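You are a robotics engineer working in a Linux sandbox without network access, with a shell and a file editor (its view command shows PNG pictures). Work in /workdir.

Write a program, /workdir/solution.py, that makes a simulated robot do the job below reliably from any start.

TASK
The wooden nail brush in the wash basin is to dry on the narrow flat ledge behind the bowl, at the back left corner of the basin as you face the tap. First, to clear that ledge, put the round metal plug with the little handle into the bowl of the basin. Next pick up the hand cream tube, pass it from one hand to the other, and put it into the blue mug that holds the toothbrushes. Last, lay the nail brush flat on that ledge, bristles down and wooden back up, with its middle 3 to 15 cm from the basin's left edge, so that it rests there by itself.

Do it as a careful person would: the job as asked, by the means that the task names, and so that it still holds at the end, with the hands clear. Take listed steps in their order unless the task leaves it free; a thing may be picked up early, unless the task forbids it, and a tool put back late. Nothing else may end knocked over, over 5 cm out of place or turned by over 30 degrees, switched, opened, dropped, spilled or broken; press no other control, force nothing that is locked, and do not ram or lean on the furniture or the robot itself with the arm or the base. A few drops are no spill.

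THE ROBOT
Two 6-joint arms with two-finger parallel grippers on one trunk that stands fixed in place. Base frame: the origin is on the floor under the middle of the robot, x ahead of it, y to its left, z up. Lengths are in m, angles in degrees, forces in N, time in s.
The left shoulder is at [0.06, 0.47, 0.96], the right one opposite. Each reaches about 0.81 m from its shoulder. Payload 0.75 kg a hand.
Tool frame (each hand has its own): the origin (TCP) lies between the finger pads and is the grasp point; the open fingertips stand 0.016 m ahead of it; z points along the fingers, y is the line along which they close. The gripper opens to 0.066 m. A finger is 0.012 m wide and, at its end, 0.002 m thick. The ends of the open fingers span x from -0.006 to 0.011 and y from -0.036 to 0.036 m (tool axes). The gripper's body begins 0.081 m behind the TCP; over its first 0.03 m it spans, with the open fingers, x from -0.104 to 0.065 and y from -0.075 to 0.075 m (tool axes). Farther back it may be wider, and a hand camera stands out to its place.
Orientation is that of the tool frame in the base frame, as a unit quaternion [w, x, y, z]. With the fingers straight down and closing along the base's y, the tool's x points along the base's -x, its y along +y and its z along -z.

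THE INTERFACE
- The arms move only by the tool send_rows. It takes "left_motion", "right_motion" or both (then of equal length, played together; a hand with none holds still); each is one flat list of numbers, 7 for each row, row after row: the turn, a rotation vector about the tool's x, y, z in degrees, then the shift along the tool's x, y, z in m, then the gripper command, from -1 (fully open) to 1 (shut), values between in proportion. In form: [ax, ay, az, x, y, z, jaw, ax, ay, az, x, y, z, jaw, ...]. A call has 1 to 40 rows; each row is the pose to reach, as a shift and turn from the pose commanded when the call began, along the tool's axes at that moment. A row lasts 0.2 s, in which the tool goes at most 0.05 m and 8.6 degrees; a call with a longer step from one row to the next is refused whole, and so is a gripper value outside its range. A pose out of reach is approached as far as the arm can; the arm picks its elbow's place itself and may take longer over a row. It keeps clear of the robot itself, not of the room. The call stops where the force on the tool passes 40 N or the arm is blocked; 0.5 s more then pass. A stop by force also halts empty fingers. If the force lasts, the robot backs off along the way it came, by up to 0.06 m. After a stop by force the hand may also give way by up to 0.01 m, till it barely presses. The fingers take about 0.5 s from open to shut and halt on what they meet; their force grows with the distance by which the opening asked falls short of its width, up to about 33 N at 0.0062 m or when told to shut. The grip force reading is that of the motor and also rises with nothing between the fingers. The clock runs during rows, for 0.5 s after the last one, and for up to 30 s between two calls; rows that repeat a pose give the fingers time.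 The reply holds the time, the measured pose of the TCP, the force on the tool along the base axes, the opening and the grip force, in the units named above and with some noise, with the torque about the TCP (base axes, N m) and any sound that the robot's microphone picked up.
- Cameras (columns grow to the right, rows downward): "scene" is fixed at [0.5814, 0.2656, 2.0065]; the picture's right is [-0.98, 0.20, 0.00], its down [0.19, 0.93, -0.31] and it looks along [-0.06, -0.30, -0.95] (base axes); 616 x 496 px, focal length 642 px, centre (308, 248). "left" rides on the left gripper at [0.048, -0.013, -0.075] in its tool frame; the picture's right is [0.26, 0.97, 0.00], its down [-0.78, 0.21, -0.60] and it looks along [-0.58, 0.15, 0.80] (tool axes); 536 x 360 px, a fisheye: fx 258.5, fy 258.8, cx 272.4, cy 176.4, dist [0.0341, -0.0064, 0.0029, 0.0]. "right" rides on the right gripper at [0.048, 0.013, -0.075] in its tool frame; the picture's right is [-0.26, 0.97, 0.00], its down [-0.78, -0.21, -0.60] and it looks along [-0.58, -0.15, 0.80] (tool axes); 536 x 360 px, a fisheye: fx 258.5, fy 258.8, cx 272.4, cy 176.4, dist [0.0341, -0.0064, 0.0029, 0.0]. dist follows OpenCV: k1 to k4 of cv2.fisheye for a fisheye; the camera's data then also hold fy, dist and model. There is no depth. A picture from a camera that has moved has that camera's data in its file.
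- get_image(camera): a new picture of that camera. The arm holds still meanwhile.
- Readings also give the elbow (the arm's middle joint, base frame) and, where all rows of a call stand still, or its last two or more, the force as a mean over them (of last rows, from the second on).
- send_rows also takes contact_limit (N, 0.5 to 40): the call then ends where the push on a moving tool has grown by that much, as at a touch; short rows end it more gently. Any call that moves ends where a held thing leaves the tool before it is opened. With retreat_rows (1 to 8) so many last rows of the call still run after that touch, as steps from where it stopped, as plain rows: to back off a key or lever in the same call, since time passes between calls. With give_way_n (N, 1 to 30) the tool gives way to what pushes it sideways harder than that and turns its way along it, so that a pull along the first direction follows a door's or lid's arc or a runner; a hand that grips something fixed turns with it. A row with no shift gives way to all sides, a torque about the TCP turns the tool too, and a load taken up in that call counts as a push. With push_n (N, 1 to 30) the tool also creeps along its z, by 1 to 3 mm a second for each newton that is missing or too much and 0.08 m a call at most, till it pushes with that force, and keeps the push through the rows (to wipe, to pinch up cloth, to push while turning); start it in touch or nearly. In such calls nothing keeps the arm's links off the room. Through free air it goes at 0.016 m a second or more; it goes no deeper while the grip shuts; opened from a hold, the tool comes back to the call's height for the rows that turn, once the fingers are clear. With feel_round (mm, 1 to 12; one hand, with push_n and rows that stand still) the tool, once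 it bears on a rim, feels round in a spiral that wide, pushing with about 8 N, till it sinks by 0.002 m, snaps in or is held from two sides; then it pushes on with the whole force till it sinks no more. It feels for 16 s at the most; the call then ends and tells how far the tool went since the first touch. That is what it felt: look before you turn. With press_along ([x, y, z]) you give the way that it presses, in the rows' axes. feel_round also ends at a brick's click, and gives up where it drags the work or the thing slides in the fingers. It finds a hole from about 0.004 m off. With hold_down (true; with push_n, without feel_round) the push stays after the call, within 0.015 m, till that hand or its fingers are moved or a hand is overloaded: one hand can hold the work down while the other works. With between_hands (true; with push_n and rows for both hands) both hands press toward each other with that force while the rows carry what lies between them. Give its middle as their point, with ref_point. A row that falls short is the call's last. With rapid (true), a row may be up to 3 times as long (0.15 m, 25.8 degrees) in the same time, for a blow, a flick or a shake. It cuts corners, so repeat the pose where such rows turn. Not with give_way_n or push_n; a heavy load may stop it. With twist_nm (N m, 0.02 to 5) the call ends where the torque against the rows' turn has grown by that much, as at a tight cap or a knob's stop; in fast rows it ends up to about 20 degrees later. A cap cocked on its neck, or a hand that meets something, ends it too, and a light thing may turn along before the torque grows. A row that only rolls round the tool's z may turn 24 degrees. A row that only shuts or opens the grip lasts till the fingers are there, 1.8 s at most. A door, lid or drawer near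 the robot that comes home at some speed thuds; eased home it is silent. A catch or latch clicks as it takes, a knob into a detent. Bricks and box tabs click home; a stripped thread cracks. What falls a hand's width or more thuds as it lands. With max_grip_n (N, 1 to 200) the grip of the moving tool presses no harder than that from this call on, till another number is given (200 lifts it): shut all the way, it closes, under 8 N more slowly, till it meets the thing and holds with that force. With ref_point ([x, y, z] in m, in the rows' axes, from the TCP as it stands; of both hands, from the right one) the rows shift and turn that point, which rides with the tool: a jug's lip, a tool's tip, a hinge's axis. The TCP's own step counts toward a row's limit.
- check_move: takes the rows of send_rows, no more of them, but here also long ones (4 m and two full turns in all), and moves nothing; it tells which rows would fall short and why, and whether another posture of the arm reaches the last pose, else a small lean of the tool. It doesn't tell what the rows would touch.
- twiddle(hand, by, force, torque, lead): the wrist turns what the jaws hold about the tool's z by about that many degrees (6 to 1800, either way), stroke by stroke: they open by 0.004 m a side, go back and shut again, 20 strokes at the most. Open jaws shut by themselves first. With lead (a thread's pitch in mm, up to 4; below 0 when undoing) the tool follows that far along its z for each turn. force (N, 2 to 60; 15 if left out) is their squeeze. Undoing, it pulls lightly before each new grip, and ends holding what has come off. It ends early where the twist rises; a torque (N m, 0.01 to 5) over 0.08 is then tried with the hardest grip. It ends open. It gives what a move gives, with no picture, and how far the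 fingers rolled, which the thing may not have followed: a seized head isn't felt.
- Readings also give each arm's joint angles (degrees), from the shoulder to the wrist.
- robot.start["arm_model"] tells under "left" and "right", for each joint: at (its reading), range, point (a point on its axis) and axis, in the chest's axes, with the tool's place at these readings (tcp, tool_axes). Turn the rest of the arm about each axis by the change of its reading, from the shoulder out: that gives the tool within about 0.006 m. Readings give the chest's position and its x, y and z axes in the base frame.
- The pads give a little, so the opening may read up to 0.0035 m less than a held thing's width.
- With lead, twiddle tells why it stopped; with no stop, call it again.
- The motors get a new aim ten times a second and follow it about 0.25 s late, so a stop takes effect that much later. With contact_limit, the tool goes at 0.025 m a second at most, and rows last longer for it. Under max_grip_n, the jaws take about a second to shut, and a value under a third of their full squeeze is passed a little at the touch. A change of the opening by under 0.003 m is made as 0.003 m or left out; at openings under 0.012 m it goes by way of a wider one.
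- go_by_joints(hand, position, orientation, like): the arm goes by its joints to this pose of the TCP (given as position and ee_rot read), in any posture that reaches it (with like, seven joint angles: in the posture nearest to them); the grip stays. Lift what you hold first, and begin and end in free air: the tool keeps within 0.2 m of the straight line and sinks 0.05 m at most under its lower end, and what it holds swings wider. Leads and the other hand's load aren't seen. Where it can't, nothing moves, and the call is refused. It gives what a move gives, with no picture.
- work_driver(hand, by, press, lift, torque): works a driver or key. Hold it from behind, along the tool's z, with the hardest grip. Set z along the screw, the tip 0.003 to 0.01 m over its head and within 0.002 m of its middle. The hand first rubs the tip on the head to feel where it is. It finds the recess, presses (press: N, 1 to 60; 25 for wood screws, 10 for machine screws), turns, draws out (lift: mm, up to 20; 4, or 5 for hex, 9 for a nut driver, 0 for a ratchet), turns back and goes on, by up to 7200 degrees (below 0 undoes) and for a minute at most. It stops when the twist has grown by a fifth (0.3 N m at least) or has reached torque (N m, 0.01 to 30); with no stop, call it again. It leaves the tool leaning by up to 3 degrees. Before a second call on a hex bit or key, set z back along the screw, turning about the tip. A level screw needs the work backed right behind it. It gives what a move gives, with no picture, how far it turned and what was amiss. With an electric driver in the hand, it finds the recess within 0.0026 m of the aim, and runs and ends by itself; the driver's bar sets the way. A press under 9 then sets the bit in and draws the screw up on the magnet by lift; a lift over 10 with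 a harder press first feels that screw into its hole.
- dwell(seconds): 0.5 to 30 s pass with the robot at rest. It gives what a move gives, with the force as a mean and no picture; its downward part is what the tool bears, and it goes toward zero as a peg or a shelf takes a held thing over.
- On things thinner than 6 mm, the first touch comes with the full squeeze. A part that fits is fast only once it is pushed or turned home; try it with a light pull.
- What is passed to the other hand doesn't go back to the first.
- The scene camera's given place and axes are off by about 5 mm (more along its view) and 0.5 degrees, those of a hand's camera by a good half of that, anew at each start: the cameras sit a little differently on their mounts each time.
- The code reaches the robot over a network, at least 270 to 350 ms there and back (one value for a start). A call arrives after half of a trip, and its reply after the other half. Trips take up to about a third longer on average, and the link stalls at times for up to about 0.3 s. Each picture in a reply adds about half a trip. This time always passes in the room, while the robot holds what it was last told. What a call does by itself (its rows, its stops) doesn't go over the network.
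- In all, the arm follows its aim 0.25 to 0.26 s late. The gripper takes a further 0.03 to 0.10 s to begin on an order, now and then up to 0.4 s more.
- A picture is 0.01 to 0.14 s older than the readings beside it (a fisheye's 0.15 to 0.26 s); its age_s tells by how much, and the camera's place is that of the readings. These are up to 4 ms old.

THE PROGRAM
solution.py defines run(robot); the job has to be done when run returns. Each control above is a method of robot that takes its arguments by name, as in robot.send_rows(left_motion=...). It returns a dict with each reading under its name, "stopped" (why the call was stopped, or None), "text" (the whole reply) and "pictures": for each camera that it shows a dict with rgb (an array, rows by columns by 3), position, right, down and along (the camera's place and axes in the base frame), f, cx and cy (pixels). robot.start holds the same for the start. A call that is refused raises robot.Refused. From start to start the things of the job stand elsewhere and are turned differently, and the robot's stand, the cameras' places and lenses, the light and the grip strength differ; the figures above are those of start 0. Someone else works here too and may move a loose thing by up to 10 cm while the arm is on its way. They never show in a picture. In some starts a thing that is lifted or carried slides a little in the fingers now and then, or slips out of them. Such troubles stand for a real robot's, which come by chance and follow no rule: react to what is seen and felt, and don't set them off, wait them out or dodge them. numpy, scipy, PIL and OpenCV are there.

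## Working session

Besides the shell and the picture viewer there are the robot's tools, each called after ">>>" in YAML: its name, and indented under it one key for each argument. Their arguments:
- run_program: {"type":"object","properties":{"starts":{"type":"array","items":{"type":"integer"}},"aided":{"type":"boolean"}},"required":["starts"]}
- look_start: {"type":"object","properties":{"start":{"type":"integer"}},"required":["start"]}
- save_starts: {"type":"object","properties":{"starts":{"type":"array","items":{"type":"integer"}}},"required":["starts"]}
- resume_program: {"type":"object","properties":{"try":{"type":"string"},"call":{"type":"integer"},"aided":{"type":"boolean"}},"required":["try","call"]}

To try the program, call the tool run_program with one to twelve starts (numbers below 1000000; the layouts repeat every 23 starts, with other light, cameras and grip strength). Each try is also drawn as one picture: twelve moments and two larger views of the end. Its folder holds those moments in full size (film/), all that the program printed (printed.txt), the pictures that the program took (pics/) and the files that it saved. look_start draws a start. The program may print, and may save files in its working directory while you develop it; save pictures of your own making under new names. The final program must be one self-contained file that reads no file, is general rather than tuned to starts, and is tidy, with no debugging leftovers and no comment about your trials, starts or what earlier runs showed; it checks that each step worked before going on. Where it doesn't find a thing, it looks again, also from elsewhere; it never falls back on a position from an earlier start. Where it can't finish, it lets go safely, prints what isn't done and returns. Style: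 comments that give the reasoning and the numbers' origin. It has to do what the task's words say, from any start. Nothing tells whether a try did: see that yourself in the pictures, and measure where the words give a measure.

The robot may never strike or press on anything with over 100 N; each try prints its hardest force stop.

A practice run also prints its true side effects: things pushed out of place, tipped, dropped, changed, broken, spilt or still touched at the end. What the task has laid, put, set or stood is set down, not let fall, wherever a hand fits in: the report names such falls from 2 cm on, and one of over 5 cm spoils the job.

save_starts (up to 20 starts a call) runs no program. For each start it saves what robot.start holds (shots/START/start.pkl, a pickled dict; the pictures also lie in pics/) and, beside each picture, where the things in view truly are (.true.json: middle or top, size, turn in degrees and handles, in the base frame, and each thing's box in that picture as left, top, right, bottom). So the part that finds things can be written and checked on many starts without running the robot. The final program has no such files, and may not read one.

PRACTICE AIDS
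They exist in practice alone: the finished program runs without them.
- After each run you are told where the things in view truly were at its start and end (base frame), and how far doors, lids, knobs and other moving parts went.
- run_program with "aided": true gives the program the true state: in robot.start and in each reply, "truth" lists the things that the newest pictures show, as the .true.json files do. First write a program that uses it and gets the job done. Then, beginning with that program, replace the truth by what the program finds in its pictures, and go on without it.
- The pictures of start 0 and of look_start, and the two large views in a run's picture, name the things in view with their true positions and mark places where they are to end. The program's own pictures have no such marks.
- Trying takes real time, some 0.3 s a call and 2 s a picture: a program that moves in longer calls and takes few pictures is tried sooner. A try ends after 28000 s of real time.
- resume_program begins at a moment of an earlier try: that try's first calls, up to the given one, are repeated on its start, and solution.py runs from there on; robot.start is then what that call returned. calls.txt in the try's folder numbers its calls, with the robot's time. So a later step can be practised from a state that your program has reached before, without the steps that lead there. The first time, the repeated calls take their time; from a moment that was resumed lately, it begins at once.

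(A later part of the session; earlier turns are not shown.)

>>> run_program:
  starts: [1,2,3,4,5,6,8,9,10,12]
  aided: true

```text
start 1: the program ran to its end; ended at 212 s after 79 calls; force stops 0; side effects: basin cream is still touched; picture: runs/014_start1/film.png
truly, at the start (base frame, m): plug middle [0.66, 0.287, 0.824], turned 96.0 degrees; wash basin top [0.467, 0.043, 0.706], turned -90.0 degrees; cream tube middle [0.717, 0.212, 0.874], turned 136.0 degrees; toothbrush mug middle [0.686, -0.172, 0.865], turned -90.0 degrees; nail brush middle [0.46, 0.13, 0.723], turned -90.0 degrees; basin ledge top [0.682, 0.253, 0.812], turned -90.0 degrees; sea breeze hand soap pump middle [0.682, 0.131, 0.974], slid to -0.0 (shut 0.0, open 0.012); basin tap middle [0.663, 0.043, 0.925], turned to -0.0 degrees (shut 0.0, open 28.0); soap dispenser middle [0.688, 0.131, 0.879], turned -90.0 degrees
truly, at the end (base frame, m): plug middle [0.437, 0.008, 0.718], turned 21.0 degrees; wash basin top [0.467, 0.043, 0.706], turned -90.0 degrees; cream tube middle [0.473, 0.016, 0.954], turned 106.0 degrees; toothbrush mug middle [0.686, -0.172, 0.865], turned -90.0 degrees; nail brush middle [0.46, 0.13, 0.723], turned -90.0 degrees; basin ledge top [0.682, 0.253, 0.812], turned -90.0 degrees; basin tap middle [0.663, 0.043, 0.925], turned to -0.0 degrees (shut 0.0, open 28.0); sea breeze hand soap pump middle [0.682, 0.131, 0.974], slid to -0.0 (shut 0.0, open 0.012); soap dispenser middle [0.688, 0.131, 0.879], turned -90.0 degrees; toothbrush middle [0.68, -0.186, 0.899], turned -90.0 degrees; toothbrush middle [0.692, -0.186, 0.9], turned -90.0 degrees; hand towel loop middle [0.703, 0.426, 1.033], turned -90.0 degrees
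truly, parts that move: sea breeze hand soap pump slides from 0 (shut) to 12 (open) mm: -0 at the start, -0 to -0 on the way, -0 at the end; basin tap turns from 0 (shut) to 28 (open) degrees: -0 at the start, -0 to -0 on the way, -0 at the end; extractor fan switch turns from 0 (shut) to 7 (open) degrees: -0 at the start, -0 to -0 on the way, -0 at the end; basin light switch turns from 0 (shut) to 7 (open) degrees: 7 at the start, 7 to 7 on the way, 7 at the end
Trouble with the tube: the tube is not where the left hand should hold it.
Trouble with the tube: the tube is not where the left hand should hold it.
Trouble with the tube: the tube is not where the left hand should hold it.
Trouble with the tube: the tube is not where the left hand should hold it.
Trouble with the tube: the tube is not where the left hand should hold it.
Not done: the job had to be broken off, as the left hand cannot set the tube down as it holds it.

start 2: the program ran to its end; ended at 213 s after 87 calls; force stops 0; side effects: none; picture: runs/014_start2/film.png
truly, at the start (base frame, m): plug middle [0.665, 0.212, 0.824], turned 49.0 degrees; wash basin top [0.467, -0.057, 0.706], turned -90.0 degrees; cream tube middle [0.66, 0.133, 0.874], turned -36.0 degrees; toothbrush mug middle [0.686, -0.272, 0.865], turned -90.0 degrees; nail brush middle [0.46, 0.03, 0.723], turned -90.0 degrees; basin ledge top [0.682, 0.153, 0.812], turned -90.0 degrees; basin tap middle [0.663, -0.057, 0.925], turned to -0.0 degrees (shut 0.0, open 28.0)
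truly, at the end (base frame, m): plug middle [0.502, -0.091, 0.718], turned 19.0 degrees; wash basin top [0.467, -0.057, 0.706], turned -90.0 degrees; cream tube middle [0.683, -0.257, 0.878], turned 151.0 degrees; toothbrush mug middle [0.685, -0.274, 0.865], turned -90.0 degrees; nail brush middle [0.672, 0.129, 0.829], turned -41.0 degrees; basin ledge top [0.682, 0.153, 0.812], turned -90.0 degrees; hand towel loop middle [0.703, 0.326, 1.033], turned -90.0 degrees; toothbrush middle [0.68, -0.295, 0.903], turned -69.0 degrees; toothbrush middle [0.698, -0.292, 0.905], turned -81.0 degrees; basin tap middle [0.663, -0.057, 0.925], turned to -0.0 degrees (shut 0.0, open 28.0); hand towel middle [0.695, 0.326, 0.754], its own corners [[0.699, 0.326, 1.007], [0.739, 0.268, 0.745], [0.677, 0.355, 0.55], [0.739, 0.335, 0.66]], 10% lying open
truly, parts that move: basin tap turns from 0 (shut) to 28 (open) degrees: -0 at the start, -0 to -0 on the way, -0 at the end; sea breeze hand soap pump slides from 0 (shut) to 12 (open) mm: -0 at the start, -0 to -0 on the way, -0 at the end; extractor fan switch turns from 0 (shut) to 7 (open) degrees: -0 at the start, -0 to -0 on the way, -0 at the end; basin light switch turns from 0 (shut) to 7 (open) degrees: 7 at the start, 7 to 7 on the way, 7 at the end
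The job is done.

start 3: the program ran to its end; ended at 374 s after 156 calls; force stops 0; side effects: none; picture: runs/014_start3/film.png
truly, at the start (base frame, m): plug middle [0.659, 0.231, 0.824], turned 13.0 degrees; wash basin top [0.467, -0.007, 0.706], turned -90.0 degrees; cream tube middle [0.656, 0.156, 0.874], turned 16.0 degrees; toothbrush mug middle [0.686, -0.222, 0.865], turned -90.0 degrees; nail brush middle [0.46, 0.08, 0.723], turned -90.0 degrees; basin ledge top [0.682, 0.203, 0.812], turned -90.0 degrees; basin tap middle [0.663, -0.007, 0.925], turned to -0.0 degrees (shut 0.0, open 28.0); sea breeze hand soap pump middle [0.682, 0.081, 0.974], slid to -0.0 (shut 0.0, open 0.012)
truly, at the end (base frame, m): plug middle [0.412, -0.003, 0.718], turned -80.0 degrees; wash basin top [0.467, -0.007, 0.706], turned -90.0 degrees; cream tube middle [0.686, -0.204, 0.878], turned 160.0 degrees; toothbrush mug middle [0.686, -0.222, 0.865], turned -90.0 degrees; nail brush middle [0.679, 0.18, 0.829], turned -38.0 degrees; basin ledge top [0.682, 0.203, 0.812], turned -90.0 degrees; hand towel loop middle [0.703, 0.376, 1.033], turned -90.0 degrees; toothbrush middle [0.676, -0.241, 0.904], turned -83.0 degrees; toothbrush middle [0.695, -0.241, 0.904], turned -96.0 degrees; hand towel middle [0.695, 0.377, 0.754], its own corners [[0.699, 0.376, 1.007], [0.739, 0.318, 0.745], [0.677, 0.405, 0.55], [0.739, 0.385, 0.66]], 10% lying open
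truly, parts that move: basin tap turns from 0 (shut) to 28 (open) degrees: -0 at the start, -0 to -0 on the way, -0 at the end; sea breeze hand soap pump slides from 0 (shut) to 12 (open) mm: -0 at the start, -0 to -0 on the way, -0 at the end; extractor fan switch turns from 0 (shut) to 7 (open) degrees: -0 at the start, -0 to -0 on the way, -0 at the end
Trouble with the tube: the tube is not where the left hand should hold it.
Trouble with the tube: the tube is not where the left hand should hold it.
Trouble with the tube: the tube is not where the left hand should hold it.
The job is done.

start 4: the program ran to its end; ended at 354 s after 143 calls; force stops 5, the hardest at 40 N; side effects: none; picture: runs/014_start4/film.png
truly, at the start (base frame, m): plug middle [0.672, 0.186, 0.824], turned 132.0 degrees; wash basin top [0.467, -0.057, 0.706], turned -90.0 degrees; cream tube middle [0.649, 0.108, 0.874], turned -28.0 degrees; toothbrush mug middle [0.686, -0.272, 0.865], turned -90.0 degrees; nail brush middle [0.46, 0.03, 0.723], turned -90.0 degrees; basin ledge top [0.682, 0.153, 0.812], turned -90.0 degrees; basin tap middle [0.663, -0.057, 0.925], turned to -0.0 degrees (shut 0.0, open 28.0); sea breeze hand soap pump middle [0.682, 0.031, 0.974], slid to -0.0 (shut 0.0, open 0.012)
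truly, at the end (base frame, m): plug middle [0.5, -0.091, 0.718], turned 117.0 degrees; wash basin top [0.467, -0.057, 0.706], turned -90.0 degrees; cream tube middle [0.682, -0.257, 0.878], turned 156.0 degrees; toothbrush mug middle [0.685, -0.273, 0.865], turned -89.0 degrees; nail brush middle [0.55, 0.078, 0.723], turned -90.0 degrees; basin ledge top [0.682, 0.153, 0.812], turned -90.0 degrees; hand towel loop middle [0.703, 0.326, 1.033], turned -90.0 degrees; toothbrush middle [0.675, -0.293, 0.905], turned -80.0 degrees; toothbrush middle [0.695, -0.292, 0.904], turned -98.0 degrees; basin tap middle [0.663, -0.057, 0.925], turned to -0.0 degrees (shut 0.0, open 28.0); hand towel middle [0.695, 0.327, 0.754], its own corners [[0.699, 0.326, 1.007], [0.739, 0.268, 0.745], [0.677, 0.355, 0.55], [0.739, 0.335, 0.66]], 10% lying open
truly, parts that move: basin tap turns from 0 (shut) to 28 (open) degrees: -0 at the start, -0 to -0 on the way, -0 at the end; sea breeze hand soap pump slides from 0 (shut) to 12 (open) mm: -0 at the start, -0 to -0 on the way, -0 at the end; extractor fan switch turns from 0 (shut) to 7 (open) degrees: -0 at the start, -0 to -0 on the way, -0 at the end; basin light switch turns from 0 (shut) to 7 (open) degrees: 7 at the start, 7 to 7 on the way, 7 at the end
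Trouble with the brush: the left arm was stopped: stopped in row 7 (left hand): the force on the tool passed its limit at 40 N (the readings are from after the stop); the commanded pose is now the measured one.
Trouble with the brush: the left arm was stopped: stopped in row 3 (left hand): the force on the tool passed its limit at 40 N (the readings are from after the stop); the commanded pose is now the measured one.
Trouble with the brush: the left arm was stopped: stopped in row 6 (left hand): the force on the tool passed its limit at 40 N (the readings are from after the stop); the commanded pose is now the measured one.
Trouble with the brush: the left arm was stopped: stopped in row 4 (left hand): the force on the tool passed its limit at 40 N (the readings are from after the stop); the commanded pose is now the measured one.
Trouble with the brush: the left arm was stopped: stopped in row 4 (left hand): the force on the tool passed its limit at 40 N (the readings are from after the stop); the commanded pose is now the measured one.
Not done: the brush is not flat on the ledge.

start 5: the program ran to its end; ended at 225 s after 93 calls; force stops 0; side effects: none; picture: runs/014_start5/film.png
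truly, at the start (base frame, m): plug middle [0.694, 0.2, 0.824], turned -179.0 degrees; wash basin top [0.467, -0.057, 0.706], turned -90.0 degrees; cream tube middle [0.663, 0.139, 0.874], turned 18.0 degrees; toothbrush mug middle [0.686, -0.272, 0.865], turned -90.0 degrees; nail brush middle [0.46, 0.03, 0.723], turned -90.0 degrees; basin ledge top [0.682, 0.153, 0.812], turned -90.0 degrees; basin tap middle [0.663, -0.057, 0.925], turned to -0.0 degrees (shut 0.0, open 28.0); sea breeze hand soap pump middle [0.682, 0.031, 0.974], slid to -0.0 (shut 0.0, open 0.012)
truly, at the end (base frame, m): plug middle [0.479, -0.111, 0.718], turned 143.0 degrees; wash basin top [0.467, -0.057, 0.706], turned -90.0 degrees; cream tube middle [0.682, -0.26, 0.878], turned 161.0 degrees; toothbrush mug middle [0.684, -0.276, 0.865], turned -87.0 degrees; nail brush middle [0.665, 0.133, 0.829], turned -41.0 degrees; basin ledge top [0.682, 0.153, 0.812], turned -90.0 degrees; hand towel loop middle [0.703, 0.326, 1.033], turned -90.0 degrees; toothbrush middle [0.673, -0.296, 0.905], turned -85.0 degrees; extractor fan switch middle [0.729, 0.403, 1.14], turned to -0.0 degrees (shut 0.0, open 7.0); basin light switch middle [0.729, 0.474, 1.14], turned to 7.0 degrees (shut 0.0, open 7.0); toothbrush middle [0.694, -0.294, 0.903], turned -103.0 degrees; basin tap middle [0.663, -0.057, 0.925], turned to -0.0 degrees (shut 0.0, open 28.0); hand towel middle [0.695, 0.327, 0.754], its own corners [[0.699, 0.326, 1.007], [0.739, 0.268, 0.745], [0.677, 0.355, 0.55], [0.739, 0.335, 0.66]], 10% lying open
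truly, parts that move: basin tap turns from 0 (shut) to 28 (open) degrees: -0 at the start, -0 to -0 on the way, -0 at the end; sea breeze hand soap pump slides from 0 (shut) to 12 (open) mm: -0 at the start, -0 to -0 on the way, -0 at the end; extractor fan switch turns from 0 (shut) to 7 (open) degrees: -0 at the start, -0 to -0 on the way, -0 at the end; basin light switch turns from 0 (shut) to 7 (open) degrees: 7 at the start, 7 to 7 on the way, 7 at the end
The job is done.

start 6: the program ran to its end; ended at 197 s after 77 calls; force stops 1, the hardest at 40 N; side effects: none; picture: runs/014_start6/film.png
truly, at the start (base frame, m): plug middle [0.647, 0.254, 0.824], turned 165.0 degrees; wash basin top [0.467, -0.007, 0.706], turned -90.0 degrees; cream tube middle [0.695, 0.175, 0.874], turned 94.0 degrees; toothbrush mug middle [0.686, -0.222, 0.865], turned -90.0 degrees; nail brush middle [0.46, 0.08, 0.723], turned -90.0 degrees; basin ledge top [0.682, 0.203, 0.812], turned -90.0 degrees; basin tap middle [0.663, -0.007, 0.925], turned to -0.0 degrees (shut 0.0, open 28.0)
truly, at the end (base frame, m): plug middle [0.411, -0.047, 0.718], turned 78.0 degrees; wash basin top [0.467, -0.007, 0.706], turned -90.0 degrees; cream tube middle [0.527, 0.043, 0.769], turned 100.0 degrees; toothbrush mug middle [0.686, -0.222, 0.865], turned -90.0 degrees; nail brush middle [0.46, 0.08, 0.723], turned -90.0 degrees; basin ledge top [0.682, 0.203, 0.812], turned -90.0 degrees; soap dispenser middle [0.688, 0.081, 0.879], turned -90.0 degrees; bath sponge middle [0.542, 0.225, 0.57]; basin tap middle [0.663, -0.007, 0.925], turned to -0.0 degrees (shut 0.0, open 28.0); toothbrush middle [0.68, -0.236, 0.899], turned -90.0 degrees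; toothbrush middle [0.692, -0.236, 0.9], turned -90.0 degrees; sea breeze hand soap pump middle [0.682, 0.081, 0.974], slid to -0.0 (shut 0.0, open 0.012); hand towel middle [0.695, 0.376, 0.754], its own corners [[0.699, 0.376, 1.007], [0.739, 0.318, 0.745], [0.677, 0.405, 0.55], [0.739, 0.385, 0.66]], 10% lying open
truly, parts that move: basin tap turns from 0 (shut) to 28 (open) degrees: -0 at the start, -0 to -0 on the way, -0 at the end; sea breeze hand soap pump slides from 0 (shut) to 12 (open) mm: -0 at the start, -0 to -0 on the way, -0 at the end; basin light switch turns from 0 (shut) to 7 (open) degrees: 7 at the start, 7 to 7 on the way, 7 at the end; pendant light switch turns from 0 (shut) to 7 (open) degrees: 7 at the start, 7 to 7 on the way, 7 at the end; extractor fan switch turns from 0 (shut) to 7 (open) degrees: -0 at the start, -0 to -0 on the way, -0 at the end
Trouble with the tube: the tube is not where the left hand should hold it.
Trouble with the tube: the tube is not where the left hand should hold it.
Trouble with the tube: the tube is not where the left hand should hold it.
Trouble with the tube: the tube is not where the left hand should hold it.
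Trouble with the tube: the tube is not where the left hand should hold it.
Not done: the job had to be broken off, as the left arm was stopped: stopped in row 1 (left hand): the force on the tool passed its limit at 40 N (the readings are from after the stop); the commanded pose is now the measured one.

start 8: the program ran to its end; ended at 231 s after 91 calls; force stops 0; side effects: none; picture: runs/014_start8/film.png
truly, at the start (base frame, m): plug middle [0.658, 0.202, 0.824], turned -178.0 degrees; wash basin top [0.467, -0.057, 0.706], turned -90.0 degrees; cream tube middle [0.661, 0.134, 0.874], turned 153.0 degrees; toothbrush mug middle [0.686, -0.272, 0.865], turned -90.0 degrees; nail brush middle [0.46, 0.03, 0.723], turned -90.0 degrees; basin ledge top [0.682, 0.153, 0.812], turned -90.0 degrees; basin tap middle [0.663, -0.057, 0.925], turned to -0.0 degrees (shut 0.0, open 28.0); sea breeze hand soap pump middle [0.682, 0.031, 0.974], slid to -0.0 (shut 0.0, open 0.012)
truly, at the end (base frame, m): plug middle [0.493, -0.085, 0.718], turned 141.0 degrees; wash basin top [0.467, -0.057, 0.706], turned -90.0 degrees; cream tube middle [0.686, -0.254, 0.878], turned -31.0 degrees; toothbrush mug middle [0.686, -0.272, 0.865], turned -90.0 degrees; nail brush middle [0.687, 0.152, 0.829], turned -30.0 degrees; basin ledge top [0.682, 0.153, 0.812], turned -90.0 degrees; hand towel loop middle [0.703, 0.326, 1.033], turned -90.0 degrees; toothbrush middle [0.679, -0.292, 0.904], turned -80.0 degrees; toothbrush middle [0.696, -0.291, 0.905], turned -91.0 degrees; basin tap middle [0.663, -0.057, 0.925], turned to -0.0 degrees (shut 0.0, open 28.0); hand towel middle [0.695, 0.327, 0.754], its own corners [[0.699, 0.326, 1.007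], [0.739, 0.268, 0.745], [0.677, 0.355, 0.55], [0.739, 0.335, 0.66]], 10% lying open
truly, parts that move: basin tap turns from 0 (shut) to 28 (open) degrees: -0 at the start, -0 to -0 on the way, -0 at the end; sea breeze hand soap pump slides from 0 (shut) to 12 (open) mm: -0 at the start, -0 to -0 on the way, -0 at the end; pendant light switch turns from 0 (shut) to 7 (open) degrees: 7 at the start, 7 to 7 on the way, 7 at the end; extractor fan switch turns from 0 (shut) to 7 (open) degrees: -0 at the start, -0 to -0 on the way, -0 at the end; basin light switch turns from 0 (shut) to 7 (open) degrees: 7 at the start, 7 to 7 on the way, 7 at the end
The job is done.

start 9: the program ran to its end; ended at 264 s after 92 calls; force stops 0; side effects: none; picture: runs/014_start9/film.png
truly, at the start (base frame, m): plug middle [0.696, 0.174, 0.824], turned 55.0 degrees; wash basin top [0.467, -0.057, 0.706], turned -90.0 degrees; cream tube middle [0.69, 0.102, 0.874], turned -100.0 degrees; toothbrush mug middle [0.686, -0.272, 0.865], turned -90.0 degrees; nail brush middle [0.46, 0.03, 0.723], turned -90.0 degrees; basin ledge top [0.682, 0.153, 0.812], turned -90.0 degrees; basin tap middle [0.663, -0.057, 0.925], turned to -0.0 degrees (shut 0.0, open 28.0); sea breeze hand soap pump middle [0.682, 0.031, 0.974], slid to -0.0 (shut 0.0, open 0.012)
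truly, at the end (base frame, m): plug middle [0.486, -0.111, 0.718], turned 23.0 degrees; wash basin top [0.467, -0.057, 0.706], turned -90.0 degrees; cream tube middle [0.685, -0.254, 0.878], turned 153.0 degrees; toothbrush mug middle [0.686, -0.272, 0.865], turned -90.0 degrees; nail brush middle [0.667, 0.131, 0.829], turned -40.0 degrees; basin ledge top [0.682, 0.153, 0.812], turned -90.0 degrees; hand towel loop middle [0.703, 0.326, 1.033], turned -90.0 degrees; toothbrush middle [0.676, -0.291, 0.905], turned -86.0 degrees; toothbrush middle [0.694, -0.291, 0.904], turned -98.0 degrees; basin tap middle [0.663, -0.057, 0.925], turned to -0.0 degrees (shut 0.0, open 28.0); hand towel middle [0.695, 0.327, 0.754], its own corners [[0.699, 0.326, 1.007], [0.739, 0.268, 0.745], [0.677, 0.355, 0.55], [0.739, 0.335, 0.66]], 10% lying open
truly, parts that move: basin tap turns from 0 (shut) to 28 (open) degrees: -0 at the start, -0 to -0 on the way, -0 at the end; sea breeze hand soap pump slides from 0 (shut) to 12 (open) mm: -0 at the start, -0 to -0 on the way, -0 at the end; extractor fan switch turns from 0 (shut) to 7 (open) degrees: -0 at the start, -0 to -0 on the way, -0 at the end
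The job is done.

start 10: the program ran to its end; ended at 220 s after 90 calls; force stops 0; side effects: none; picture: runs/014_start10/film.png
truly, at the start (base frame, m): plug middle [0.669, 0.278, 0.824], turned 162.0 degrees; wash basin top [0.467, 0.043, 0.706], turned -90.0 degrees; cream tube middle [0.709, 0.208, 0.874], turned -141.0 degrees; toothbrush mug middle [0.686, -0.172, 0.865], turned -90.0 degrees; nail brush middle [0.46, 0.13, 0.723], turned -90.0 degrees; basin ledge top [0.682, 0.253, 0.812], turned -90.0 degrees; basin tap middle [0.663, 0.043, 0.925], turned to -0.0 degrees (shut 0.0, open 28.0)
truly, at the end (base frame, m): plug middle [0.425, 0.015, 0.718], turned 92.0 degrees; wash basin top [0.467, 0.043, 0.706], turned -90.0 degrees; cream tube middle [0.682, -0.159, 0.878], turned -16.0 degrees; toothbrush mug middle [0.684, -0.176, 0.865], turned -87.0 degrees; nail brush middle [0.671, 0.231, 0.829], turned -49.0 degrees; basin ledge top [0.682, 0.253, 0.812], turned -90.0 degrees; hand towel loop middle [0.703, 0.426, 1.033], turned -90.0 degrees; toothbrush middle [0.672, -0.195, 0.905], turned -89.0 degrees; extractor fan switch middle [0.729, 0.503, 1.14], turned to -0.0 degrees (shut 0.0, open 7.0); toothbrush middle [0.692, -0.194, 0.903], turned -104.0 degrees; basin light switch middle [0.729, 0.574, 1.14], turned to 7.0 degrees (shut 0.0, open 7.0); hand towel middle [0.695, 0.426, 0.754], its own corners [[0.699, 0.426, 1.007], [0.739, 0.368, 0.745], [0.677, 0.455, 0.55], [0.739, 0.435, 0.66]], 10% lying open; sea breeze hand soap pump middle [0.682, 0.131, 0.974], slid to -0.0 (shut 0.0, open 0.012)
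truly, parts that move: basin tap turns from 0 (shut) to 28 (open) degrees: -0 at the start, -0 to -0 on the way, -0 at the end; sea breeze hand soap pump slides from 0 (shut) to 12 (open) mm: -0 at the start, -0 to -0 on the way, -0 at the end; extractor fan switch turns from 0 (shut) to 7 (open) degrees: -0 at the start, -0 to -0 on the way, -0 at the end; basin light switch turns from 0 (shut) to 7 (open) degrees: 7 at the start, 7 to 7 on the way, 7 at the end; pendant light switch turns from 0 (shut) to 7 (open) degrees: 7 at the start, 7 to 7 on the way, 7 at the end
The job is done.

start 12: the program ran to its end; ended at 243 s after 93 calls; force stops 0; side effects: none; picture: runs/014_start12/film.png
truly, at the start (base frame, m): plug middle [0.708, 0.175, 0.824], turned 108.0 degrees; wash basin top [0.467, -0.057, 0.706], turned -90.0 degrees; cream tube middle [0.638, 0.127, 0.874], turned 158.0 degrees; toothbrush mug middle [0.686, -0.272, 0.865], turned -90.0 degrees; nail brush middle [0.46, 0.03, 0.723], turned -90.0 degrees; basin ledge top [0.682, 0.153, 0.812], turned -90.0 degrees; sea breeze hand soap pump middle [0.682, 0.031, 0.974], slid to -0.0 (shut 0.0, open 0.012); hand towel loop middle [0.703, 0.326, 1.033], turned -90.0 degrees; basin tap middle [0.663, -0.057, 0.925], turned to -0.0 degrees (shut 0.0, open 28.0)
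truly, at the end (base frame, m): plug middle [0.521, 0.08, 0.718], turned 122.0 degrees; wash basin top [0.467, -0.057, 0.706], turned -90.0 degrees; cream tube middle [0.678, -0.26, 0.879], turned -28.0 degrees; toothbrush mug middle [0.684, -0.276, 0.865], turned -87.0 degrees; nail brush middle [0.666, 0.129, 0.829], turned -42.0 degrees; basin ledge top [0.682, 0.153, 0.812], turned -90.0 degrees; hand towel loop middle [0.703, 0.326, 1.033], turned -90.0 degrees; toothbrush middle [0.674, -0.296, 0.905], turned -74.0 degrees; toothbrush middle [0.696, -0.29, 0.901], turned -96.0 degrees; basin tap middle [0.663, -0.057, 0.925], turned to -0.0 degrees (shut 0.0, open 28.0); hand towel middle [0.695, 0.327, 0.754], its own corners [[0.699, 0.326, 1.007], [0.739, 0.268, 0.745], [0.677, 0.355, 0.55], [0.739, 0.335, 0.66]], 10% lying open
truly, parts that move: sea breeze hand soap pump slides from 0 (shut) to 12 (open) mm: -0 at the start, -0 to -0 on the way, -0 at the end; basin tap turns from 0 (shut) to 28 (open) degrees: -0 at the start, -0 to -0 on the way, -0 at the end; extractor fan switch turns from 0 (shut) to 7 (open) degrees: -0 at the start, -0 to -0 on the way, -0 at the end; basin light switch turns from 0 (shut) to 7 (open) degrees: 7 at the start, 7 to 7 on the way, 7 at the end; pendant light switch turns from 0 (shut) to 7 (open) degrees: 7 at the start, 7 to 7 on the way, 7 at the end
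The job is done.
```

```bash
cd /workdir/dev; export OMP_NUM_THREADS=1 OPENBLAS_NUM_THREADS=1; ls ..; ls; wc -l p*.py
```

```text
dev
pics
runs
shots
solution.py
start0
aided.py
an.py
build.sh
cache.py
common.py
devlog.py
devwrap.py
e1.py
e2.py
e3.py
ed.py
explib.py
fake.py
lg.py
lv.py
mont.py
old
p0_head.py
p1_view.py
p2_room.py
p3_things.py
p4_arm.py
p5_job.py
pk.py
pool.py
rv.py
t1.py
t10.py
t11.py
t12.py
t13.py
t14.py
t15.py
t16.py
t17.py
t18.py
t19.py
t2.py
t20.py
t21.py
t22.py
t23.py
t24.py
t25.py
t26.py
t27.py
t28.py
t3.py
t4.py
t5.py
t6.py
t7.py
t8.py
x1.py
x2.py
  120 p0_head.py
  186 p1_view.py
  103 p2_room.py
  243 p3_things.py
  251 p4_arm.py
  620 p5_job.py
   12 pk.py
   24 pool.py
 1559 total
```

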